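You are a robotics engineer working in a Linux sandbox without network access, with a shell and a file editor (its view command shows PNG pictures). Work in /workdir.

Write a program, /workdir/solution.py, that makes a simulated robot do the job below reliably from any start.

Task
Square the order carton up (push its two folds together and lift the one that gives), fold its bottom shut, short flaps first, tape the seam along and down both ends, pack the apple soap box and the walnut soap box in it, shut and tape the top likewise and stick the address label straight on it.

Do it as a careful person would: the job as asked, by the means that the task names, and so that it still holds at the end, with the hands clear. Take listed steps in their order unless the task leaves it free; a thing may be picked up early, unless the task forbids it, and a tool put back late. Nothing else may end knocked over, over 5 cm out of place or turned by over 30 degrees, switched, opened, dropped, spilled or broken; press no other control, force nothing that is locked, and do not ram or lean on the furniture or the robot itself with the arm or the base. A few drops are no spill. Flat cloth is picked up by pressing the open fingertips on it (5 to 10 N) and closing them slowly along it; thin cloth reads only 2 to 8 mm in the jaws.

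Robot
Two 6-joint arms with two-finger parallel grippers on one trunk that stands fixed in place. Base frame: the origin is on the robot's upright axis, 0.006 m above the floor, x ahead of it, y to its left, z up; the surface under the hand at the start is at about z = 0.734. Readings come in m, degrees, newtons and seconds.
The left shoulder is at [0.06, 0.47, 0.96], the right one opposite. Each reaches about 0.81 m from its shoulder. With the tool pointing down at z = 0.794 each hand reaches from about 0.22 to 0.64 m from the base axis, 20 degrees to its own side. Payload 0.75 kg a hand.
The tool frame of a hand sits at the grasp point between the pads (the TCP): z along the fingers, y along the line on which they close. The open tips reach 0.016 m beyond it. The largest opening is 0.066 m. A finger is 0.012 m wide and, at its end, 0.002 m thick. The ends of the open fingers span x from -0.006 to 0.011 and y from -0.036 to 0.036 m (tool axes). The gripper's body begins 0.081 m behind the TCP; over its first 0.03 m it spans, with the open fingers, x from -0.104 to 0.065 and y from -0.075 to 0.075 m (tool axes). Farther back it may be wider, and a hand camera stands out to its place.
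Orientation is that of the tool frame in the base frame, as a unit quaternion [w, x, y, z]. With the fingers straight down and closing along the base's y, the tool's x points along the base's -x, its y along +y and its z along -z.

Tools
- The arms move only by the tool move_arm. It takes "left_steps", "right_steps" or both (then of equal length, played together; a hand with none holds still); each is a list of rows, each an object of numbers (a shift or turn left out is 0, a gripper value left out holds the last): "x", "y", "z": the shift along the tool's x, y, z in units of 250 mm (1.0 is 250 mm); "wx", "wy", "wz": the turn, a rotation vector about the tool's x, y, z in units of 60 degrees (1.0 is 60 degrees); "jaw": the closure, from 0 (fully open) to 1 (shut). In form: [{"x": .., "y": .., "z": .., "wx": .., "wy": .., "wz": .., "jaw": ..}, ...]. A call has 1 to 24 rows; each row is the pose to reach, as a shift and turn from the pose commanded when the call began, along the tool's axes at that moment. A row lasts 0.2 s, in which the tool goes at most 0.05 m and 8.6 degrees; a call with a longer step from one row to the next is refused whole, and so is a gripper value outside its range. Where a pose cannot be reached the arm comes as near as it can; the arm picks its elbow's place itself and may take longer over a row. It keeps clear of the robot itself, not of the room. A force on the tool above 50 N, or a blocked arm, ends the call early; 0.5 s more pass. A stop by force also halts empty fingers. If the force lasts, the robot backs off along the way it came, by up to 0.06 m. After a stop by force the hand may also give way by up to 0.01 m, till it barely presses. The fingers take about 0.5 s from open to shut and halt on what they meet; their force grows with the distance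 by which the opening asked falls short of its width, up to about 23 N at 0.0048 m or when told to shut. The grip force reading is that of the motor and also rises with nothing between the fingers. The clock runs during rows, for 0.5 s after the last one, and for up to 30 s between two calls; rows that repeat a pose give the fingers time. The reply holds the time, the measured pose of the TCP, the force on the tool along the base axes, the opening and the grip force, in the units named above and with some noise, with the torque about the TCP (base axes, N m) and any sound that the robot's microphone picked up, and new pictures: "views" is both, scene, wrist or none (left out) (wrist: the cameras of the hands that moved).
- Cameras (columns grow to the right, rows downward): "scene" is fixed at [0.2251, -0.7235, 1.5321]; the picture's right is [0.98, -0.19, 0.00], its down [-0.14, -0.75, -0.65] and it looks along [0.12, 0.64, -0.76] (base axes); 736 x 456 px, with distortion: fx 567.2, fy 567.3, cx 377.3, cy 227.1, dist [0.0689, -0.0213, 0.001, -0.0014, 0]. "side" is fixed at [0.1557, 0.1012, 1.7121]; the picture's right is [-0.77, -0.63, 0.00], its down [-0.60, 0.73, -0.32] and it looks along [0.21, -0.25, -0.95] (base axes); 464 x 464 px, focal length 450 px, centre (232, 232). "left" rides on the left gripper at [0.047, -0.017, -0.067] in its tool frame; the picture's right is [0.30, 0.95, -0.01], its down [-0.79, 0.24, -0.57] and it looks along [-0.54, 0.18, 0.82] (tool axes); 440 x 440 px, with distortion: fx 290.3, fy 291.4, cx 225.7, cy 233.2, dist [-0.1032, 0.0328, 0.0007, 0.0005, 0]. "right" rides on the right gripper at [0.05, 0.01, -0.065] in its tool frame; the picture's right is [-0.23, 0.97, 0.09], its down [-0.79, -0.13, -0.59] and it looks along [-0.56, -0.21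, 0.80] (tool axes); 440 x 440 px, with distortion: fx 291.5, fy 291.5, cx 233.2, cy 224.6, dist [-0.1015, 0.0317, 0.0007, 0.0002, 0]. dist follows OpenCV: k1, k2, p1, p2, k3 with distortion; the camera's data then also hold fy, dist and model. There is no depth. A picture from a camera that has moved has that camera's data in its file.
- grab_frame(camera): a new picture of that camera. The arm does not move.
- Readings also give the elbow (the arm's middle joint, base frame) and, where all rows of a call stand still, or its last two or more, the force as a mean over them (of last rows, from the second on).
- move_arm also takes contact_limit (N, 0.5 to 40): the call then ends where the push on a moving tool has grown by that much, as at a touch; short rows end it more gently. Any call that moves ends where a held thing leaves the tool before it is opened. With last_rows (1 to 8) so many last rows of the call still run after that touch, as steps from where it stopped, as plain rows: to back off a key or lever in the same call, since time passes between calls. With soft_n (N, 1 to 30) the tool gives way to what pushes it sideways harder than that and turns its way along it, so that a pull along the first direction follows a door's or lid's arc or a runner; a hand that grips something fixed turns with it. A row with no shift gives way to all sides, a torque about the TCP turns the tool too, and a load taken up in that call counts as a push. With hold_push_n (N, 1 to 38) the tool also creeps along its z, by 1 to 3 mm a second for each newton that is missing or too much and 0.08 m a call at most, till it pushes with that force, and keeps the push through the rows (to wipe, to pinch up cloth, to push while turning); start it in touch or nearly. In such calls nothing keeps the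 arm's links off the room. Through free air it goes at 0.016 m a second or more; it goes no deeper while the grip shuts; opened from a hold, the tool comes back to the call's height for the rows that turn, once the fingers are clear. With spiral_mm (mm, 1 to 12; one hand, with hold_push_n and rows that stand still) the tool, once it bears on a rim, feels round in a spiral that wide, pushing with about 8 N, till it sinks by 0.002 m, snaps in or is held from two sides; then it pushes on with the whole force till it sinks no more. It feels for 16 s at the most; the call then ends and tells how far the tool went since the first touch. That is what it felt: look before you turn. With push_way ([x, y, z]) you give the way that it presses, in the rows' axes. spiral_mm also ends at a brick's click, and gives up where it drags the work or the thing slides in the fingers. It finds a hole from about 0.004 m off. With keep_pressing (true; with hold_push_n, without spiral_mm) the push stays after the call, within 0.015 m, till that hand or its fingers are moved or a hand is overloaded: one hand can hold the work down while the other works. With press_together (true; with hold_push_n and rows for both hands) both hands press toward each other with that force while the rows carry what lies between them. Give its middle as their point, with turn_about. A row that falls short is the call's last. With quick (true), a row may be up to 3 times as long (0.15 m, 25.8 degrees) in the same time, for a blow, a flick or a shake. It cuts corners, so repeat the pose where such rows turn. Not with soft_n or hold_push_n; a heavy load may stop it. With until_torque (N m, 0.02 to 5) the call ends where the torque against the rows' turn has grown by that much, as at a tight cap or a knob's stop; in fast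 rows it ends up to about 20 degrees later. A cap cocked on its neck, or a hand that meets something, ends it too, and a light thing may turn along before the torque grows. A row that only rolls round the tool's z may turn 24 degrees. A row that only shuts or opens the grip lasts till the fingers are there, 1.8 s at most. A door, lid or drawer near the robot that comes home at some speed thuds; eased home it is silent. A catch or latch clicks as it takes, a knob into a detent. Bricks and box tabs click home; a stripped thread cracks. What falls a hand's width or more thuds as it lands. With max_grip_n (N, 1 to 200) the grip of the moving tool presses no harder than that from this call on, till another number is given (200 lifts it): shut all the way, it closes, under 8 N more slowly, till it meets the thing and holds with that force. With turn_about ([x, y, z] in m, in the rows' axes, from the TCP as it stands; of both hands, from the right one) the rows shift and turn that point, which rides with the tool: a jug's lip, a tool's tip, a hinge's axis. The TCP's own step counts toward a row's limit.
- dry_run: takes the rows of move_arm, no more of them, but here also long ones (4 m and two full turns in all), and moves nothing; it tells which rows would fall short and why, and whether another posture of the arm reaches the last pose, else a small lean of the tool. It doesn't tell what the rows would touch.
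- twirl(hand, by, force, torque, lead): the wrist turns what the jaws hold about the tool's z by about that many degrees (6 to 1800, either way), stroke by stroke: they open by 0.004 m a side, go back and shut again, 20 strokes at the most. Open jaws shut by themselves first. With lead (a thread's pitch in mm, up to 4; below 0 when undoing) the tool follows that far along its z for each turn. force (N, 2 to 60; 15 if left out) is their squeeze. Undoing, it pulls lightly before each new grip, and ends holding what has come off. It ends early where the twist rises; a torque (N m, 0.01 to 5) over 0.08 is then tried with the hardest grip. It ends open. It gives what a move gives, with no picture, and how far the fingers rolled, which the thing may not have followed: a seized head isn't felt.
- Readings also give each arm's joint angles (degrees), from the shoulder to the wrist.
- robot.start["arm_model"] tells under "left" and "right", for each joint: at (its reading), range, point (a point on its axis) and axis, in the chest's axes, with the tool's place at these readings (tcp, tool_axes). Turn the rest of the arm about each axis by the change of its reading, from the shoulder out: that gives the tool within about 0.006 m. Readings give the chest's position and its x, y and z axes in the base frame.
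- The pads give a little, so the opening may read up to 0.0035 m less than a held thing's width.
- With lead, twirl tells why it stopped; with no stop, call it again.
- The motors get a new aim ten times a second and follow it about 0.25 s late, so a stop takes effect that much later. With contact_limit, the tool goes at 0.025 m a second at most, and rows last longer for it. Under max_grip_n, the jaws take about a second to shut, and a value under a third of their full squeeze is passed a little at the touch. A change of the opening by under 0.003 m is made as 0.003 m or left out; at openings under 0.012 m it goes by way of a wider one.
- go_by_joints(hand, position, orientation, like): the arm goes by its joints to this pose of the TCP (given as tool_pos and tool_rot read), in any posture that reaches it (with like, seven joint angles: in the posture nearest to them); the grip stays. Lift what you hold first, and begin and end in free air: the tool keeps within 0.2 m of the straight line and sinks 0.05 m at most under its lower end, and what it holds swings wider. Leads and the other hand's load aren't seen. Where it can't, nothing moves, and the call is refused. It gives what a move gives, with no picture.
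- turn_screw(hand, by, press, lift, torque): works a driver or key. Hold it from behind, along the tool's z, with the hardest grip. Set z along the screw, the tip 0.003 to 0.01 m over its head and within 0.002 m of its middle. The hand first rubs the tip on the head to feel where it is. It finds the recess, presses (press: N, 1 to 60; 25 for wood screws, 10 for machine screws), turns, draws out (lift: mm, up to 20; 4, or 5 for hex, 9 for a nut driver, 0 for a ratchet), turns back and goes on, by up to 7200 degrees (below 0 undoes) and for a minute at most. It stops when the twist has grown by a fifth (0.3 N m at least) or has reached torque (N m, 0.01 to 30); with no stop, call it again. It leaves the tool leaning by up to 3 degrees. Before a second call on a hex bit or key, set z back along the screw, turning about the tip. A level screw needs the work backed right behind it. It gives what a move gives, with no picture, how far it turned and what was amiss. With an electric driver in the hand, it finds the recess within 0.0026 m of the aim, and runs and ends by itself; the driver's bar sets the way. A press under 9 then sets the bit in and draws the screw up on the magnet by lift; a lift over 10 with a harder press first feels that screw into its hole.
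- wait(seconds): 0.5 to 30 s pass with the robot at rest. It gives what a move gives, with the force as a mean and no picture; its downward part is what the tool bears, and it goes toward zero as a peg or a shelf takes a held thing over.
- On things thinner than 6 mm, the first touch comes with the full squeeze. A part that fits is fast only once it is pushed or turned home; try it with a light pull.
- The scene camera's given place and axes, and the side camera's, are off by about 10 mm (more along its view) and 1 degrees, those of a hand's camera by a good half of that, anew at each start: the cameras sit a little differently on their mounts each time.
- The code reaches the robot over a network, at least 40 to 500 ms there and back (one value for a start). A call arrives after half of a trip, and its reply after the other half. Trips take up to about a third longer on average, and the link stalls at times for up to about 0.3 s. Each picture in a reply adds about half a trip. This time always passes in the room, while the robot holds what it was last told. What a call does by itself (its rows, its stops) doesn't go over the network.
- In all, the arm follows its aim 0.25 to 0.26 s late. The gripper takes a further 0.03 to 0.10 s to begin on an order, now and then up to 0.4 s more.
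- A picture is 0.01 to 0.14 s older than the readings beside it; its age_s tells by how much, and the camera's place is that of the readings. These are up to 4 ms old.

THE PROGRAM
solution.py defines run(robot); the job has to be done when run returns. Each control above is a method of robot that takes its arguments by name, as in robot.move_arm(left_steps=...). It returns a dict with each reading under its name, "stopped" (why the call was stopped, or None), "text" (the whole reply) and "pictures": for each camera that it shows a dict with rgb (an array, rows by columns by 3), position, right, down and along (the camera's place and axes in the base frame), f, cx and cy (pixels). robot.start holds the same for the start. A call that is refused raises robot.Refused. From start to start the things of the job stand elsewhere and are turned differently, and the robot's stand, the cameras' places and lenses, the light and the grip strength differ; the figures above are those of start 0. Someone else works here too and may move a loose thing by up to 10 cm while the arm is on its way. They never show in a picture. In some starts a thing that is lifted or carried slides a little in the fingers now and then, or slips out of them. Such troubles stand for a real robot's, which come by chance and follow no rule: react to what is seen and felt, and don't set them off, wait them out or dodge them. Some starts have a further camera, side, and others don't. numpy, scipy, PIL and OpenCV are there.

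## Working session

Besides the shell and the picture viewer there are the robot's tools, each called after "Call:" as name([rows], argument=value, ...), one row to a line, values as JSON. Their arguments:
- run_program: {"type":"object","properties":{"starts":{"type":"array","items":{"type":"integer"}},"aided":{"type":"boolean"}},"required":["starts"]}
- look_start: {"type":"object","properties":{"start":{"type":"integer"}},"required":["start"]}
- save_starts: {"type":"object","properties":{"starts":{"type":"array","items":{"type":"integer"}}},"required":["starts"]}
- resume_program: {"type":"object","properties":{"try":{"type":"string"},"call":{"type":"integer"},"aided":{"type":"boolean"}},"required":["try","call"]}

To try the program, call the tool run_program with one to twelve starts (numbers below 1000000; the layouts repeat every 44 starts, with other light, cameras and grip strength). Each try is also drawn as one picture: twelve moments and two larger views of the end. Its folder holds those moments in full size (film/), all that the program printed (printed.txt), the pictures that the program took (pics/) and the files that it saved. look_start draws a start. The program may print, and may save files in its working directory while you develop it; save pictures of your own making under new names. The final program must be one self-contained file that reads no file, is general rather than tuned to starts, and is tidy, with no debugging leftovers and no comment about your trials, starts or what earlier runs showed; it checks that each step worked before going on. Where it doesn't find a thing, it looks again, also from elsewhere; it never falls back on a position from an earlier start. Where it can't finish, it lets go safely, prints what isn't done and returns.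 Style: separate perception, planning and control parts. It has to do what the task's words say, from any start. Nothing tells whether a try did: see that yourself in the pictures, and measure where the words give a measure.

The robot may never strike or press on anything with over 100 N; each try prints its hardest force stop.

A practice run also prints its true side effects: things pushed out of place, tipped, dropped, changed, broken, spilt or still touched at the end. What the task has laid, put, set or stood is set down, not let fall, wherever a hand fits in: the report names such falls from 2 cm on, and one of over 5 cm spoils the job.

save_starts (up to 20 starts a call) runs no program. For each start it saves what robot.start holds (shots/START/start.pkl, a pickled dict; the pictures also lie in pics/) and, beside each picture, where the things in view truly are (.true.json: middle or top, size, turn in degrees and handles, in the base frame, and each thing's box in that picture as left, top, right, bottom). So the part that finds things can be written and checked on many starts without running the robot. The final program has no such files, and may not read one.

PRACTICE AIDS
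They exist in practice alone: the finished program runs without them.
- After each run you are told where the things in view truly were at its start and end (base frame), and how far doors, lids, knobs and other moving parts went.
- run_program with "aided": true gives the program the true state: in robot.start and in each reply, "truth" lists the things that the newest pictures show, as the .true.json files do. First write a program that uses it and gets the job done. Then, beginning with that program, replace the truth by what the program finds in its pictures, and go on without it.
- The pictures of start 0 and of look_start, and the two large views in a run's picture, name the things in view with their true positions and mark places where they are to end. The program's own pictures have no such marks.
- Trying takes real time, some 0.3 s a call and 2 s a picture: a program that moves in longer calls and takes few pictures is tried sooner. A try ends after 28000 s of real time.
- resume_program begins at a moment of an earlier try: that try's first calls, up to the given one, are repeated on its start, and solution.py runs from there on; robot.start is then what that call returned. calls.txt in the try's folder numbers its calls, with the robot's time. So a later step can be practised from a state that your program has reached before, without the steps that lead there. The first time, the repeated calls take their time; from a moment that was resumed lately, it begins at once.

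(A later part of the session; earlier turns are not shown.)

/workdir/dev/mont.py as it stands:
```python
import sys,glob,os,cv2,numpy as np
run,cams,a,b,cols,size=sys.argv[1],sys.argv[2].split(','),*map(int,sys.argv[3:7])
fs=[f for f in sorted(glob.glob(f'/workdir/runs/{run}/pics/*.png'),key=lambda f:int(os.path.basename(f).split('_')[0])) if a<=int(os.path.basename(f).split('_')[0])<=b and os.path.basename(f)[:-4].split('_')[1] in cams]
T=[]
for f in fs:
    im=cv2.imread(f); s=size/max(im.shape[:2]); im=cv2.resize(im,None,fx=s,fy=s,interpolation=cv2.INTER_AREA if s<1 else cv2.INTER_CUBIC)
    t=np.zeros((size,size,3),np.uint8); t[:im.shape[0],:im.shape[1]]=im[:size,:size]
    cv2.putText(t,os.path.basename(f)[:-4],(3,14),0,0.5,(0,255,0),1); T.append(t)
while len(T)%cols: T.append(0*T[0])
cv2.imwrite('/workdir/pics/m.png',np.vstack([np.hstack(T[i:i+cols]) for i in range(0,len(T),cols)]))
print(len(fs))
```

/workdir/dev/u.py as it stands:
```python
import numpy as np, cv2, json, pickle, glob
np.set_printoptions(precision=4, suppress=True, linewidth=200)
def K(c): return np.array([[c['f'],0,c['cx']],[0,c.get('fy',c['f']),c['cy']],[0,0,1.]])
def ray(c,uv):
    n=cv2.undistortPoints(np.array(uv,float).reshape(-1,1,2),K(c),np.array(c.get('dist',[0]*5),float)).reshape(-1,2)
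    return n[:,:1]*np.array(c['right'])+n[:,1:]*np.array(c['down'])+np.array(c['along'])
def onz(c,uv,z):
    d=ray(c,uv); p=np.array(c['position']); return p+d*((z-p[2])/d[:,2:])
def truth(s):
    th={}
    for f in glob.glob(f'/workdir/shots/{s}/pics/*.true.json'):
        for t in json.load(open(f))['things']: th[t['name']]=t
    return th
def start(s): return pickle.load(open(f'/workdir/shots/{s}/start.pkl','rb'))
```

```bash
cd /workdir && python - <<'EOF'
import cv2,numpy as np
R='runs/119_start2212/pics/'
def t(f,x,y,s=400):
    im=cv2.imread(R+f+'.png')[...,::-1].astype(float); k=max(im.shape[:2])/s
    p=np.log(im[int(y*k)-3:int(y*k)+4,int(x*k)-3:int(x*k)+4].mean((0,1))+15); print(f,x,y,np.round([p[1]-p[0],p[2]-p[1],p[1]],2))
for a in (('611_right',260,150),('611_right',215,130),('611_right',145,130),('617_right',260,180),('617_right',200,140),('605_right',245,190),('597_side',250,195),('597_side',285,238),('596_scene',105,128)): t(*a)
EOF
cat dev/lib.py; sed -n 1,200p dev/harness.py 2>/dev/null | head -150; ls dev
```

```text
611_right 260 150 [-0.18 -0.06  4.83]
611_right 215 130 [-0.19 -0.06  4.65]
611_right 145 130 [-0.4  -0.17  3.99]
617_right 260 180 [-0.19 -0.06  4.79]
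617_right 200 140 [-0.18 -0.07  4.87]
605_right 245 190 [-0.19 -0.06  4.68]
597_side 250 195 [-0.36 -0.15  3.46]
597_side 285 238 [-0.68 -0.18  3.83]
596_scene 105 128 [-0.18 -0.3   4.73]
import os; os.environ["OMP_NUM_THREADS"]=os.environ["OPENBLAS_NUM_THREADS"]="1"
import sys,glob; sys.path.insert(0,'/workdir/dev')
import pickle,json,time
from u import truth,start
for f in sorted(glob.glob('/workdir/src/*.py')): exec(compile(open(f).read(),f,'exec'))
np.set_printoptions(precision=4, suppress=True, linewidth=220)
def out(n,im): cv2.imwrite('/workdir/pics/'+n+'.png',im[:,:,::-1])
def mkview(cam,pic,rd): return View(cam,pic,{h:np.radians(np.delete(rd[h+'_joint angles'],2)) for h in HANDS},{h:rd[h+'_finger_gap'] for h in HANDS})
def dots(v,*sets,sc=2):
    im=cv2.resize(v.rgb,None,fx=sc,fy=sc,interpolation=cv2.INTER_CUBIC); m=cv2.resize((~v.clear).astype(np.uint8),im.shape[1::-1],interpolation=cv2.INTER_NEAREST)>0; im[m,2]=im[m,2]//2+90
    for P,col in zip(sets,((0,255,0),(0,128,255),(255,255,0))):
        for u in v.project(P):
            if abs(u).max()<3000: cv2.circle(im,tuple((((u+.5)*sc-.5)*8).astype(int)),9,col,-1,cv2.LINE_AA,3)
    return im
def grid(ims,cols,n='m'):
    h=max(i.shape[0] for i in ims); w=max(i.shape[1] for i in ims); W=np.zeros((h*((len(ims)+cols-1)//cols),w*cols,3),np.uint8)
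    for k,i in enumerate(ims): W[h*(k//cols):h*(k//cols)+i.shape[0],w*(k%cols):w*(k%cols)+i.shape[1]]=i
    out(n,W)
def readlog(run):
    L=[]
    with open(glob.glob(f'/workdir/runs/{run}*/log.pkl')[0] if '_' not in str(run) else f'/workdir/runs/{run}/log.pkl','rb') as f:
        while True:
            try: L.append(pickle.load(f))
            except EOFError: return L
def logview(e,x=None):
    cal=Calibration(e['cams']); cal.seats=e.get('seats') or cal.seats; cal.adopt(e['cal'] if x is None else x); v=mkview(e['cam'],dict(e['pic'],rgb=cv2.imdecode(e['pic']['rgb'],1)),e['read']); v.n=e['n']
    v.truth={t['name'].replace('order carton ',''):t for t in e['truth'] or []}; v.cal=cal; v.things={}; v.force=e['force']
    for n,(c,d) in e['things'].items(): t=v.things[n]=object.__new__(globals()[c]); vars(t).update(d)
    return cal.prepare(v)
def logviews(run,a=0,b=9999): return [logview(e) for e in readlog(run) if 'cam' in e and a<=e['n']<=b]
def over(v,*things,size=400,pad=25):
    im=v.rgb.copy(); im[~v.clear,2]=im[~v.clear,2]//2+70; P=np.vstack([t.outline().points[v.sees(t.outline(),t.solids())] for t in things]); u=v.project(P)
    lo,hi=np.clip(u.min(0)-pad,0,v.size-60).astype(int),np.clip(u.max(0)+pad,60,v.size).astype(int); sc=size/(hi-lo).max()
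    im=cv2.warpAffine(im,np.array([[sc,0,-sc*lo[0]],[0,sc,-sc*lo[1]]]),(size,size),flags=cv2.INTER_CUBIC)
    for p in (u-lo)*sc:
        if abs(p).max()<3000: cv2.circle(im,tuple((p*8).astype(int)),7,(0,255,0),-1,cv2.LINE_AA,3)
    return im
import types; sys.modules['sol']=sys.modules[__name__]
exec(open('/workdir/dev/why.py').read())
def D(*a): print(*a)
def loadck(p): return pickle.load(open(glob.glob('/workdir/runs/'+p.replace('/','*/ck_')+'.pkl')[0],'rb'))[2]
def state(s,k=None):
    import mock,__main__; __main__.MJob=mock.MJob
    return pickle.load(open(f'/tmp/mock_{s}_{k}.pkl' if k else f'/tmp/fail_{s}.pkl','rb'))
def truegun(t,guess):
    from scipy.optimize import least_squares
    H=np.array([-.0935,-.0173,0.]); c=np.array(t['centre']); h=np.array(t['handles'][0])
    def res(r):
        R=guess[:3,:3]@Rotation.from_rotvec(r).as_matrix()
        return np.r_[(c+R@H-h)*1e3/.4,(np.degrees(np.arccos(R[2,2]))-t.get('tilt',0))/.3,np.hypot(*R[:2,0])*wrap(azimuth(R[:,0])-t['yaw'])/.3,r]
    R=guess[:3,:3]@Rotation.from_rotvec(least_squares(res,np.zeros(3)).x).as_matrix()
    return pose(c-R@[0,0,.029],R)


# ---- dev harness ----
import pickle, sys, types, traceback, time, glob, os
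np.set_printoptions(precision=3, suppress=True, linewidth=200)
_m = types.ModuleType('sol'); sys.modules['sol'] = _m
for _k, _v in list(globals().items()):
    if isinstance(_v, type) and _v.__module__ == Worker.__module__ or _k == 'Worker': setattr(_m, _k, _v)
for _v in list(vars(_m).values()):
    if isinstance(_v, type): _v.__module__ = 'sol'
class Proxy:
    def __init__(s, r): s.r = r; s.start = r.start; s.Refused = r.Refused; s.n = 0; s.truth = {}; s.fresh = set(); s.note(r.start); s.job = None; s.log = open('log.pkl', 'wb'); s.nv = 0
    def note(s, r):
        for t in r.get('truth') or []: n = t['name'].replace('order carton ', ''); s.truth[n] = t; s.fresh.add(n)
    def __getattr__(s, name):
        def call(**k):
            s.n += 1; r = getattr(s.r, name)(**k)
            if name != 'grab_frame': s.fresh = set()
            s.note(r); a = s.job.arms
            if name == 'grab_frame':
                c = k['camera']; pic = dict(r['pictures'][c]); pic['rgb'] = cv2.imencode('.png', pic['rgb'], [cv2.IMWRITE_PNG_COMPRESSION, 1])[1]
                e = dict(n=s.n, cam=c, pic=pic, truth=r.get('truth'), read={k: v for k, v in a.reading.items() if k not in ('pictures', 'text', 'truth')}, force=dict(a.force), things={n: (type(t).__name__, vars(t)) for n, t in s.job.things.items()}, cal=s.job.calibration.x, seats=getattr(s.job.calibration, 'seats', None), cams=s.job.calibration.cameras)
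            else:
                e = dict(n=s.n, call=name, read={k: v for k, v in r.items() if k not in ('pictures', 'truth')}, hands=[h for h in HANDS if h + '_steps' in k])
                if r.get('stopped') or r.get('heard'): D('!', r.get('stopped') or '', r.get('heard') or '')
            pickle.dump(e, s.log); s.log.flush()
            return r
        return call
_dbg = None
def D(*a):
    _dbg.write('%d %.0fs ' % (PX.n, PX.job.arms.reading['clock']) + ' '.join(str(np.round(x, 3) if isinstance(x, float) else x) for x in a) + '\n'); _dbg.flush()
def TR(tag=''):
    T = PX.truth; S = sorted(PX.fresh)
    D('  >>', tag, ' '.join(''.join(w[0] for w in n.replace('back', 'K').split()) + '=%.0f' % T[n]['now'] for n in S if abs(T[n].get('now', 0)) > 2 and n not in ('back wall', 'right wall')), *[(n[:8], T[n]['centre'], T[n].get('yaw'), T[n].get('tilt')) for n in SHOW if n in S])
def ST(*hands):
    a = PX.job.arms
    for h in hands or HANDS: D('  ', h[0], a.pose(h)[:3, 3], 'err', ((a.pose(h) - a.target(h))[:3, 3] * 1e3).round(), '%.0fdeg' % effort(a.pose(h), a.target(h), 9, 1), 'F', a.reading[h + '_wrist_force'], 'gap', a.opening(h))
def DRAW(tag, views, *things):
    ims = []
    for v in views:
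        im = v.rgb.copy(); im[~v.clear, 2] = im[~v.clear, 2] // 2 + 70; P = np.vstack([t.outline().points[v.sees(t.outline(), t.solids())] for t in things]); u = v.project(P)
        u = u if len(u) else np.zeros((1, 2)); lo, hi = np.clip(u.min(0) - 25, 0, v.size - 60).astype(int), np.clip(u.max(0) + 25, 60, v.size).astype(int); sc = 500 / (hi - lo).max()
        im = cv2.warpAffine(im, np.array([[sc, 0, -sc * lo[0]], [0, sc, -sc * lo[1]]]), (500, 500), flags=cv2.INTER_CUBIC)
        for p in (u - lo) * sc:
            if abs(p).max() < 3000: cv2.circle(im, tuple((p * 8).astype(int)), 7, (0, 255, 0), -1, cv2.LINE_AA, 3)
        cv2.putText(im, '%d %s' % (PX.n, tag), (3, 15), 0, .5, (255, 255, 255)); ims.append(im)
    cv2.imwrite('d%03d_%s.jpg' % (PX.n, tag), np.hstack(ims)[:, :, ::-1])
TRUE = {'carton': 'order carton', 'feeder': 'label feeder', 'gun': 'red tape gun', 'apple': 'apple soap box', 'walnut': 'walnut soap box', 'label': 'address label'}
def CMP(name, t, views):
    g = PX.truth.get(TRUE.get(name)); o = ''
    if g and (TRUE[name] in PX.fresh or name == 'feeder'):
        C = t.solids().T[[0, 2], :3, 3] if name == 'carton' else [t.place + UP * g['size'][2] / 2]
        o = ('err', min(((c - g['centre']) * 1e3 for c in C), key=np.linalg.norm).round(), '%.1f' % wrap(t.yaw - g['yaw'], 180))
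    D('  see', name, {k: round(float(v), 3 if k in 'xytable' else 1) for k, v in vars(t).items() if np.isscalar(v)}, 'agr', [(round(float(a), 2), int(n)) for a, n in (agreement(t, [v]) for v in views)], 'res %.2f' % resemblance(t, views), *o); DRAW(name, views, t)
def CK(tag):
    j = PX.job; keep = j.robot; j.robot = j.arms.robot = None; views = vars(j).pop('views', None)
    pickle.dump((PX.n, STEP[0], j), open('ck_%s.pkl' % tag, 'wb')); j.robot = j.arms.robot = keep; D('CK', tag)
    if views is not None: j.views = views
SHOW = ['order carton']; STEP = [0]; TRIES = 6
def run(robot):
    global PX, _dbg
    PX = Proxy(robot); _dbg = open('dbg.txt', 'w'); first = 0; t0 = time.process_time()
    if robot.start['clock'] > 0:
        PX.n, first, job = pickle.load(open(RESUME.replace('@', os.getcwd().split('_start')[-1]), 'rb')); job.robot = job.arms.robot = PX
        assert abs(job.arms.reading['clock'] - robot.start['clock']) < 40, (job.arms.reading['clock'], robot.start['clock'])
        if 'left_tool_pos' in robot.start: job.arms.reading = robot.start
    else: job = Job(PX)
    PX.job = job; STEP[0] = first
    try:
        for k, (words, step) in list(enumerate(job.steps()))[first:LAST]:
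            STEP[0] = k; D('=====', k, words)
            for attempt in range(TRIES):
                try:
                    if attempt: job.recover(); CK('%dr%d' % (k, attempt))
                    step(); break
                except (Trouble, robot.Refused) as e:
                    if attempt == TRIES - 1: raise
                    D('TROUBLE', repr(e), [l.name for l in traceback.extract_tb(e.__traceback__)][1:]); print('step', k, repr(e)[:100]); job.look(); TR()
            STEP[0] = k + 1; CK(str(k + 1))
        if 'experiment' in globals(): experiment(job)
    except Exception as e:
        D(traceback.format_exc()); print('FAILED in step', STEP[0], repr(e)[:150])
    import resource; print('clock %.0f calls %d cpu %.0f MB %d' % (job.arms.reading['clock'], PX.n, time.process_time() - t0, resource.getrusage(0).ru_maxrss / 1024))
def STEPWISE(job, motion, *phases, every=1, cams=('scene',)):
    keys = [k for k in motion.keys if k.phase in phases or not phases]
    for i in range(0, len(keys), every):
        m = copy.copy(motion); m.keys = keys[i:i + every]; job.arms.play(m); ST(*motion.hands); [job.view(c) for c in cams]; TR()
base0.py
base1.py
cal0.py
cal1.py
cal2.py
cal3.pkl
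cal3.py
cal4.py
cal5.pkl
cal7.pkl
calls.py
calt.py
col.py
d.sh
e.sh
exp_core.py
final_111.py
final_119.py
find1.py
folds.py
g.sh
gap_start104
gap_start109
gap_start119
harness.py
jumps.py
kfit.py
lag.py
layouts.pkl
layouts.py
lib.py
m.sh
maps.py
mock.py
mock0.py
mock_more.py
mockbot.py
mockck.py
mockmove.py
mont.py
moves.py
p.sh
plan.py
proof.py
rect.py
s.py
s.sh
scantest.py
sub.py
t.sh
t1.py
t2.py
tapeprof.py
th0.py
th1.py
top.py
u.py
u.sh
v.py
why.py
x_tape.py
```

View /workdir/runs/119_start2211/film.png

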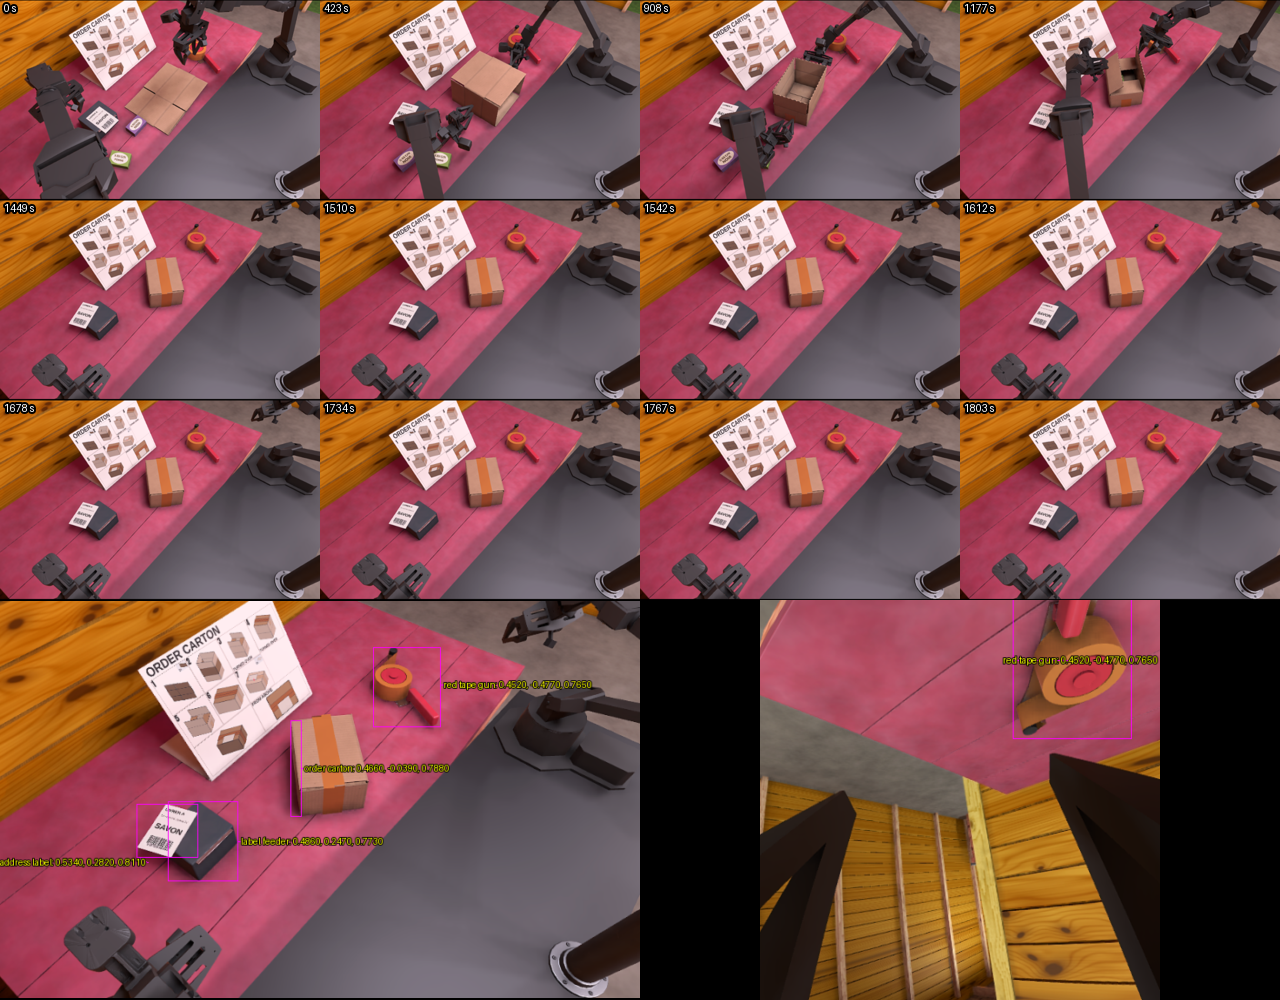

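```bash
cd /workdir && ls runs/119_start2211/pics | grep png | sed 's/.png//g' | sort -n | head -90 | tr '\n' ' '; python dev/mont.py 119_start2211 scene,left 55 150 6 300
```

```text
000_left 000_right 000_scene 000_side 009_scene 010_side 014_left 017_left 020_left 022_left 025_left 028_left 030_left 036_right 038_right 042_right 045_right 047_right 050_right 052_right 056_scene 057_side 059_left 062_left 067_right 072_scene 073_side 074_left 087_scene 088_side 089_left 091_left 095_scene 096_side 098_left 102_scene 103_side 105_scene 106_side 107_left 111_scene 112_side 113_scene 114_side 115_scene 116_side 117_scene 118_side 119_scene 120_side 122_scene 123_side 124_right 133_scene 134_side 135_right 141_scene 142_side 143_left 145_left 148_scene 149_side 162_scene 163_side 164_left 166_scene 167_side 168_left 175_scene 176_side 177_left 185_scene 186_side 187_left 188_right 206_scene 207_side 208_left 209_right 212_scene 213_side 214_left 215_right 227_scene 228_side 229_left 230_right 234_scene 235_side 236_left 24
```

View /workdir/pics/m.png

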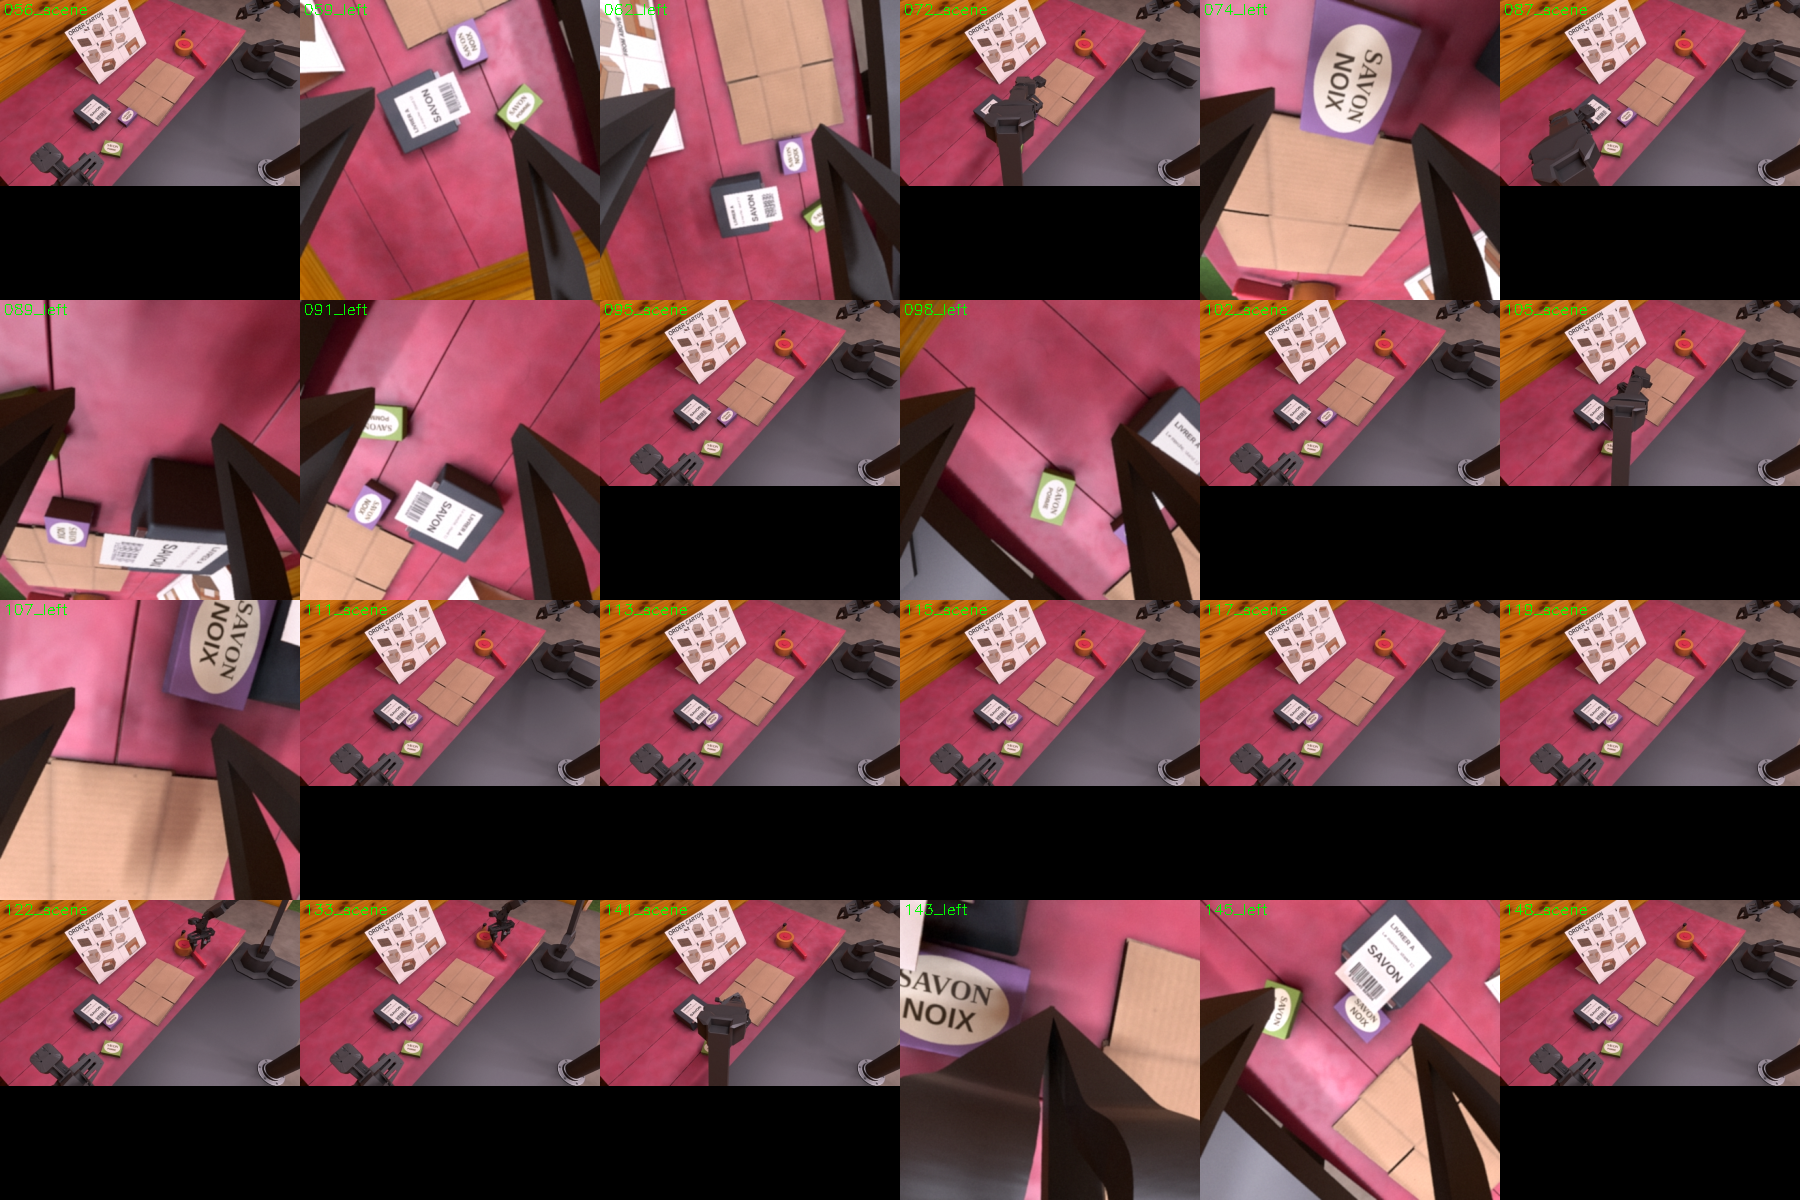

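```bash
cd /workdir && python dev/mont.py 119_start2211 scene,side,left 148 177 4 440; awk '$1>112 && $1<160' runs/119_start2211/calls.txt | tr '\n' ';'
```

```text
11
113 251.1 s grab_frame;114 251.7 s grab_frame;115 259.1 s move_arm;116 260.2 s go_by_joints;117 266.0 s move_arm;118 267.8 s move_arm;119 268.1 s grab_frame;120 268.7 s grab_frame;121 269.3 s grab_frame;122 272.9 s move_arm;123 273.3 s grab_frame;124 279.1 s move_arm;125 280.2 s go_by_joints;126 280.6 s grab_frame;127 281.2 s grab_frame;128 287.8 s move_arm;129 289.3 s move_arm;130 290.4 s move_arm;131 291.7 s move_arm;132 292.8 s move_arm;133 294.0 s move_arm;134 295.5 s move_arm;135 300.6 s move_arm;136 301.9 s move_arm;137 303.3 s move_arm;138 305.0 s move_arm;139 305.4 s grab_frame;140 306.0 s grab_frame;141 306.6 s grab_frame;142 313.2 s move_arm;143 313.6 s grab_frame;144 314.2 s grab_frame;145 314.8 s grab_frame;146 316.8 s move_arm;147 319.1 s move_arm;148 322.0 s move_arm;149 323.8 s move_arm;150 325.5 s move_arm;151 327.3 s move_arm;152 327.7 s grab_frame;153 328.3 s grab_frame;154 328.9 s grab_frame;155 335.2 s move_arm;156 338.9 s move_arm;157 340.0 s go_by_joints;158 350.1 s move_arm;159 352.0 s move_arm;
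```

View /workdir/pics/m.png

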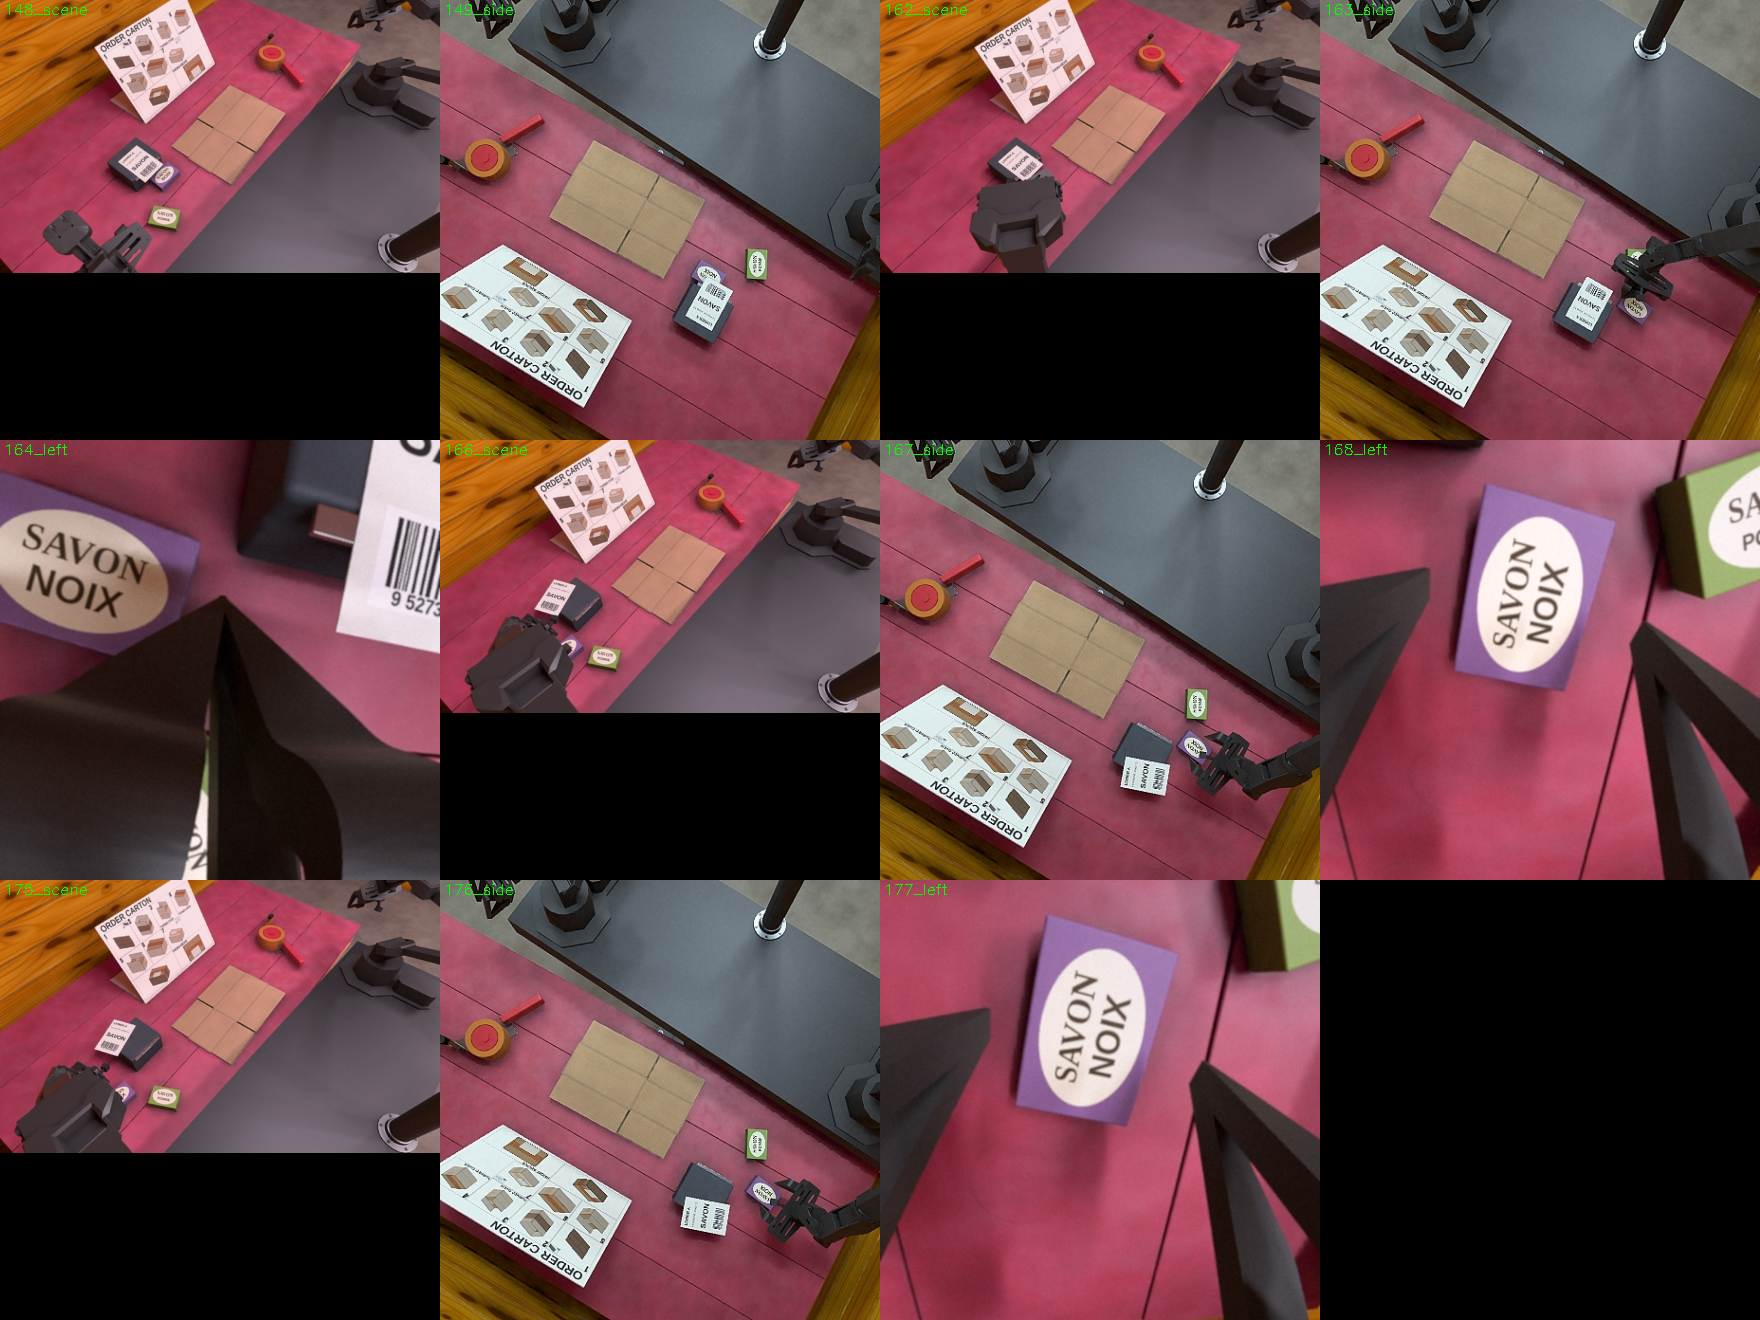

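```bash
cd /workdir && cat src/60_planning.py; sed -n 1,56p src/40_things.py; sed -n 128,182p src/40_things.py
```

```text
# ======================================================================================
# Planning: motions, the choice among them, and ways through free air
# ======================================================================================

JOINT_COST = np.array([1.0, 1.0, 1.0, 0.6, 0.7, 0.6])
ROOM_WALLS = Boxes.spanning((0.82, 1, -1.2, 1, 0.5, 2), (-0.5, 1, 0.6, 0.8, 0.5, 2))


def headroom(q):
    """How many degrees the joints are from their limits and the arm from full stretch."""
    room = np.minimum((q - LIMITS[:, 0]).min(-1), (LIMITS[:, 1] - q).min(-1))
    return np.nan_to_num(np.minimum(np.degrees(room), np.degrees(q[..., 2]) - 24), nan=-99)


class Motion:
    """What one hand or both are to do, as a series of keys in one or more phases.

    A key holds, for each hand, its pose T, its opening and the force with which it pushes; the pace at which the key
    is approached (step and turn for a row, least number of rows); and work, the thing that is handled, as boxes.
    """

    def __init__(self, hands, T, gap, work=Boxes(), force=0.0, cost=0.0):
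        self.hands = (hands,) if isinstance(hands, str) else tuple(hands)
        self.keys, self.phase, self.cost, self.breadth = [], 0, cost, 0.0
        self.q, self.make, self.choice, self.grip, self.load, self.around = None, None, None, None, {}, Boxes()
        self.to(T, gap, force, work)

    def to(self, T=None, gap=None, force=None, work=None, step=0.02, turn=6, rows=1, carry=False):
        """Go on to a further key; what is left out stays as it was. With carry, the work moves with the first hand."""
        count, last = len(self.hands), self.keys[-1] if self.keys else None
        T = last.T if T is None else np.reshape(T, (count, 4, 4))
        gap = last.gap if gap is None else np.broadcast_to(gap, count)
        force = last.force if force is None else np.broadcast_to(force, (count, 3))
        work = last.work if work is None else work
        way = steps(last.T, T, 0.04, 20) if last else [T]
        for part, poses in zip(np.arange(1, len(way) + 1) / len(way), way):
            self.keys.append(SimpleNamespace(
                T=poses, gap=gap, force=force if part == 1 else last.force + part * (force - last.force), phase=self.phase,
                work=work.at(poses[0] @ inverse(last.T[0])) if carry else work, step=step, turn=turn, rows=rows))
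        return self

    def by(self, shift, **how):
        return self.to(shifted(self.keys[-1].T, shift), **how)

    def then(self):
        """Begin the next phase."""
        self.phase += 1
        return self

    def end_of(self, phase):
        """A motion that goes straight to where this phase ends."""
        other = copy.copy(self)
        other.keys = [key for key in self.keys if key.phase == phase][-1:]
        return other

    def series(self, name):
        return np.array([getattr(key, name) for key in self.keys])

    def gaps(self):
        """The openings, which are no narrower than what is held."""
        return np.maximum(self.series("gap"), self.breadth)

    def work(self):
        return Boxes(np.array([key.work.T for key in self.keys]), self.keys[0].work.half)


def alternatives(make, *things, **choices):
    """The motions that make gives for these things, for every combination of the choices."""
    for values in product(*choices.values()):
        choice = dict(zip(choices, values))
        motion = make(*things, **choice)
        if motion:
            motion.make, motion.choice = make, choice
            yield motion


def only(choice):
    """A choice that has been made, in the form of choices."""
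    return {name: [value] for name, value in choice.items()}


def path_over(nodes, free):
    """A free path from the first posture to the second by way of the others, whose links are checked only when needed."""
    def line(i, j):
        return np.linspace(nodes[i], nodes[j], int(np.degrees(np.linalg.norm(nodes[j] - nodes[i])) / 3) + 2)

    @lru_cache(None)
    def linked(i, j):
        return free(line(i, j)).all()

    cost = (((nodes[:, None] - nodes) * JOINT_COST) ** 2).sum(2) + 0.01
    for _ in range(150):
        onward, way = shortest_path(cost, "D", indices=1, return_predecessors=True)[1], [0]
        if onward[0] < 0:
            break
        while way[-1] != 1 and linked(way[-1], onward[way[-1]]):
            way.append(onward[way[-1]])
        if way[-1] == 1:
            path, i = [nodes[:1]], 0
            while i != 1:
                j = next(j for j in way[::-1] if linked(i, j))
                path, i = path + [line(i, j)[1:]], j
            return np.vstack(path)
        cost[way[-1], onward[way[-1]]] = cost[onward[way[-1]], way[-1]] = np.inf
    return None


class Planner:
    """Chooses among motions, and finds ways to them, that keep the arms clear of the room, the things and each other."""

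    def __init__(self, arms, things):
        self.arms, self.things = arms, things
        self.random = np.random.default_rng(0)
        self.table_edge = None

    def on_table(self, points):
        """How far all the points lie inside the table's edge."""
        return apply(inverse(self.table_edge), points)[..., 0].min()

    def furniture(self, without=()):
        return sum((thing.solids() for name, thing in self.things.items() if name not in without), STAND + ROOM_WALLS)

    def obstacles(self, moving, without=()):
        table = Boxes.spanning((0, 1, -1.2, 1, 0.5, self.things["carton"].table))
        return sum((self.arms.boxes(hand) for hand in HANDS if hand not in (*moving, *without)), self.furniture(without) + table)

    def postures(self, motion):
        """Choose how each wrist is bent. Gives the cost of that, which is infinite where the arm can't follow."""
        T, total = motion.series("T"), 0.0
        motion.q = []
        for k, hand in enumerate(motion.hands):
            both = [self.arms.models[hand].backward(T[:, k], flipped) for flipped in (False, True)]
            costs = [np.inf, np.inf]
            for flipped, q in enumerate(both):
                room, jump = headroom(q).min(), abs(np.diff(q, axis=0)).max(initial=0)
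                if room > 3 and jump < 0.9:
                    travel = np.linalg.norm((q[0] - self.arms.goal[hand]) * JOINT_COST)
                    failures = sum(np.linalg.norm((q - at) * JOINT_COST, axis=1).min() < 0.3 for arm, at in self.arms.stuck if arm == hand)
                    costs[flipped] = 0.05 * max(15 - room, 0) + max(jump - 0.5, 0) + 0.15 * travel + failures
            flipped = int(costs[1] < costs[0])
            motion.q.append(both[flipped])
            total += min(costs)
        return total

    def tightness(self, motion, obstacles, furniture, margin):
        """The cost of the narrow places on a motion, which is infinite where it would hit something."""
        gaps, count = motion.gaps(), len(motion.hands)
        work, load = motion.work(), {**self.arms.load, **motion.load}
        whole, bodies = ([self.arms.models[hand].boxes(motion.q[k], gaps[:, k], tips, load[hand] if tips or not len(work.half) else Boxes())
                          for k, hand in enumerate(motion.hands)] for tips in (True, False))
        room = min(min(bodies[k].clearance(obstacles).min(), whole[k].clearance(furniture + motion.around).min()) for k in range(count))
        if count == 2 and room > margin:
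            room = min(room, whole[0].clearance(whole[1]).min() - 0.005)
        if room < margin:
            return np.inf
        near = min(body.clearance(work, 0.02).min() for body in bodies)
        swept = work.clearance(furniture, 0.03)
        if near < 0 or swept.min() < min(0.008, swept[0] - 0.002):
            return np.inf
        return 40 * max(margin + 0.025 - room, 0) + 60 * max(0.012 - near, 0) + 40 * (0.03 - swept.min())

    def feasible(self, motions, without=(), margin=0.005, only_better=False):
        """The motions that can be done, with their costs completed; the things named don't count as obstacles."""
        obstacles = {hands: self.obstacles(hands, without) for hands in (HANDS[:1], HANDS[1:], HANDS)}
        furniture, best = self.furniture(without), np.inf
        for motion in sorted(motions, key=lambda motion: motion.cost):
            if motion.cost < best:
                motion.cost += self.postures(motion)
            if motion.cost < best:
                motion.cost += self.tightness(motion, obstacles[motion.hands], furniture, margin)
            if motion.cost < best:
                best = motion.cost if only_better else best
                yield motion

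    def options(self, name, thing, make, **choices):
        """The alternatives of a motion. Where each hand has its styles, only the best of either hand are paired."""
        if isinstance(choices.get("styles", [{}])[0], dict):
            yield from alternatives(make, thing, **choices)
            return
        styles = choices.pop("styles")
        for values in product(*choices.values()):
            choice, best = {key: [value] for key, value in zip(choices, values)}, []
            for hand in HANDS:
                alone = alternatives(make, thing, styles=[{hand: style} for style in styles] * all(best), **choice)
                best.append([motion.choice["styles"] for motion in sorted(self.feasible(alone, (name, *HANDS)), key=lambda m: m.cost)[:4]])
            yield from alternatives(make, thing, styles=[{**left, **right} for left, right in product(*best)], **choice)

    def best(self, motions, without=(), margin=0.005):
        return min(self.feasible(motions, without, margin, only_better=True), key=lambda motion: motion.cost, default=None)

    def best_on(self, name, thing, margin=0.005, **skill):
        """The best motion on a thing, if there is one, given that a hand that isn't needed is out of the way."""
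        return self.best(self.options(name, thing, **skill), (name, *HANDS), margin)

    def choose(self, purpose, motions, without=(), margin=0.005):
        motion = self.best(motions, without, margin)
        if not motion:
            raise Trouble("no way to " + purpose)
        return motion

    def swept(self, motion, work=True):
        """The space that arms and work take up, key by key."""
        arms = zip(motion.hands, motion.q, motion.gaps().T)
        return sum((self.arms.models[hand].boxes(q, gap, load=motion.load.get(hand, Boxes())) for hand, q, gap in arms),
                   motion.work() if work else Boxes())

    def given(self, **things):
        """A planner for which these things are there, or are so."""
        other = copy.copy(self)
        other.things = dict(self.things, **things)
        return other

    def without(self, *names):
        other = copy.copy(self)
        other.things = {name: thing for name, thing in self.things.items() if name not in names}
        return other

    def keeping_clear(self, zone):
        """A planner that also avoids a swept space."""
        boxes = Boxes(zone.T.reshape(-1, 4, 4), np.tile(zone.half, (len(zone.T), 1)))
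        return self.given(zone=Thing(0, 0, 0, 0).changed(local_solids=boxes))

    def route(self, hand, goal, gap):
        """A path in joint space: straight if that is free, else over a random road map, with less margin if need be."""
        model, obstacles = self.arms.models[hand], self.obstacles([hand])
        ends = np.array([self.arms.goal[hand], goal])

        def room(q):
            return model.boxes(q, gap, load=self.arms.load[hand]).clearance(obstacles)

        def free(q):
            away = np.linalg.norm((q[:, None] - ends) * JOINT_COST, axis=2)
            return room(q) >= np.minimum(margin, (room_at_ends - 0.003 + margin * away).min(1))

        room_at_ends = room(ends)
        for count, margin in ((0, 0.035), (200, 0.035), (500, 0.025), (800, 0.015)):
            along = np.clip(self.random.uniform(-0.5, 1.5, (count, 1)) + self.random.normal(0, 0.2, (count, 6)), 0, 1)
            aside = self.random.normal([0, -0.6, -0.1, 0, 0, 0], [0.5, 0.3, 0.35, 0.4, 0.5, 0.3], (count, 6)) * (0.8 + count / 700)
            lifts = pose(self.random.normal(UP, 0.5, (count // 6, 3)) * self.random.uniform(0.02, 0.3, (count // 6, 1)))
            nodes = np.vstack([ends[0] + (goal - ends[0]) * along + self.random.uniform(0, 1, (count, 1)) * aside,
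                               *(model.backward(lifts @ model.forward(q), q[4] < -model.offsets[4]) for q in ends)])
            nodes = np.vstack([ends, nodes[headroom(nodes) > 4]])
            path = path_over(nodes[free(nodes)], free)
            if path is not None:
                return path
        raise Trouble(f"no free way for the {hand} arm")

    def retreat(self, hand):
        """A short, straight motion that gains the hand as much room as it can."""
        T, model = self.arms.target(hand), self.arms.models[hand]
        ways = unit([-T[:3, 2], *product((-1, 0, 1), (-1, 0, 1), (0.2, 1, 3))])
        q = model.backward(shifted(T, np.multiply.outer((0.01, 0.03, 0.06), ways)), self.arms.flipped(hand))
        room = model.boxes(np.nan_to_num(q), self.arms.opening(hand), load=self.arms.load[hand]).clearance(self.obstacles([hand]))
        gains = np.where(headroom(q) > 0, room, -1).sum(0) + 0.005 * ways[:, 2]
        return self.arms.here(hand).by(0.06 * ways[gains.argmax()], step=0.008)

    def viewpoints(self, hand, mount, target, distances, slant=0.5, count=150, way=-UP):
        """Poses from which the hand's camera looks at the target, past its fingers and roughly this way."""
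        for _ in range(count):
            sight = unit(self.random.normal(0, slant, 3) * [1, 1, 0] + way)
            camera = pose(target - sight * self.random.uniform(*distances), axes(sight, heading(self.random.uniform(0, 360))))
            yield Motion(hand, camera @ pose(R=spin(0, -0.15)) @ inverse(mount), OPEN, cost=0.6 * np.linalg.norm(sight - way) / slant)


# ======================================================================================
# Perception: models of the things
# ======================================================================================

class Thing:
    """A thing on the table: x, y and yaw tell where, table how high the table is."""

    local_outline, local_solids, cost = None, None, 0.0
    tint, tinted = None, 0.3  # its colour, and how much of it shows that at the least

    def __init__(self, x, y, yaw, table):
        self.x, self.y, self.yaw, self.table = x, y, yaw, table

    def changed(self, **values):
        other = copy.copy(self)
        vars(other).update(values)
        return other

    @property
    def place(self):
        return np.array([self.x, self.y, self.table])

    @property
    def T(self):
        return pose(self.place, spin(2, np.radians(self.yaw)))

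    def moved(self, by, turn=0.0):
        return self.changed(x=self.x + by[0], y=self.y + by[1], yaw=self.yaw + turn)

    def outline(self):
        return self.local_outline.at(self.T)

    def solids(self):
        return self.local_solids.at(self.T)

    def patches(self):
        """Points at which the thing shows its tint."""
        solids = self.solids()
        return np.concatenate([Boxes(solids.T, solids.half * part).corners() for part in (0.85, 0.65)]).reshape(-1, 3)


LENGTH, WIDTH, HEIGHT, FLAP, CARD = 0.22, 0.15, 0.101, 0.075, 0.004
SHORT, LONG = (1, 3), (0, 2)
HINGES = np.array([HEIGHT / 2, HEIGHT / 2 - CARD] * 2)
WALLS = np.array([LENGTH, WIDTH] * 2)
PANELS = np.array([(w / 2, CARD / 2, h) for w, h in zip(WALLS, HINGES)] + [(w / 2 - 0.003, CARD / 2, FLAP / 2) for w in WALLS] * 2)


class Carton(Thing):
    """The carton, standing. Its own x runs along the seam and its z up.

    Walls 0 to 3 face -y, +x, +y and -x. corner is the angle between walls (90 when square), flap0 to flap3 tell how
    far the upper flaps are folded in, and below how far the lower ones are (0, or 90 when shut).
    """

class Soap(Thing):
    """A soap box; size is its extent along its own x and y and upward."""

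    tints = {"apple": ((-0.07, 0.35), (-1.0, -0.3), (3.9, 9)), "walnut": ((-0.42, -0.14), (0.17, 0.6), (3.5, 9))}
    size = (0.08, 0.054, 0.03)
    hold, drag = (0, 0, 0.015), 0.0  # where the fingertips take it to put it aside, and what pull that needs
    breadth, gap, squeeze, weight = 0.054, OPEN, 12, 1.0  # between the fingers, shut and open; in newtons

    def solids(self):
        return Boxes((self.T @ pose(self.size[2] / 2 * UP))[None], np.array([self.size]) / 2)

    def outline(self):
        box = self.solids()
        return Outline.box(box.half[0], 0.005).at(box.T[0])


class Feeder(Thing):
    """The label feeder; the label sticks out along its -y."""

    tint = (-0.16, 0.12), (-0.12, 0.16), (0, 9)
    top, label_front = 0.0755, -0.083
    local_solids = Boxes.spanning((-0.0595, 0.0595, -0.049, 0.058, 0, 0.073), (-0.038, 0.038, -0.083, -0.049, 0.0735, 0.075))
    local_outline = Outline.joined([Outline.box(local_solids.half[0], 0.007).at(local_solids.T[0]), Outline.polygon(
        [(-0.038, -0.083, 0.0755), (0.038, -0.083, 0.0755), (0.038, 0.031, 0.0755), (-0.038, 0.031, 0.0755)], 0.006)])

    def patches(self):
        """On its grey top and the white label."""
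        return apply(self.T, [(x, y, self.top) for x in spread(0.05, 0.025) for y in spread(0.04, 0.02)])


class Label(Thing):
    """The address label. table is the height of its middle; it slopes down along its y, and droops to one side."""

    tint = (-0.14, 0.1), (-0.15, 0.12), (4.9, 9)
    length, slope, droop = 0.114, 0.0, 0.0
    local_solids = Boxes.spanning((-0.038, 0.038, -0.057, 0.057, -0.001, -0.0002))
    local_outline = Outline.polygon([(-0.038, -0.057, 0), (0.038, -0.057, 0), (0.038, 0.057, 0), (-0.038, 0.057, 0)], 0.004)

    @property
    def T(self):
        return super().T @ pose(R=rotation(X, -self.slope) @ rotation(Y, self.droop))


class Leaflet(Thing):
    """The instruction sheet, which leans back along its y."""

    tint = (-0.12, 0.1), (-0.15, 0.12), (4.9, 9)
    sheet = pose((0, -0.0965, 0), spin(0, np.radians(62.5)))
    local_solids = Boxes.spanning((-0.21, 0.21, 0, 0.297, -0.004, 0)).at(sheet)
    local_outline = Outline.polygon([(-0.21, 0, 0), (0.21, 0, 0), (0.21, 0.297, 0), (-0.21, 0.297, 0)], 0.012).at(sheet)


class Gun(Thing):
    """The tape gun, lying on its side plate. Its x runs from the handle's end to the roller."""
```

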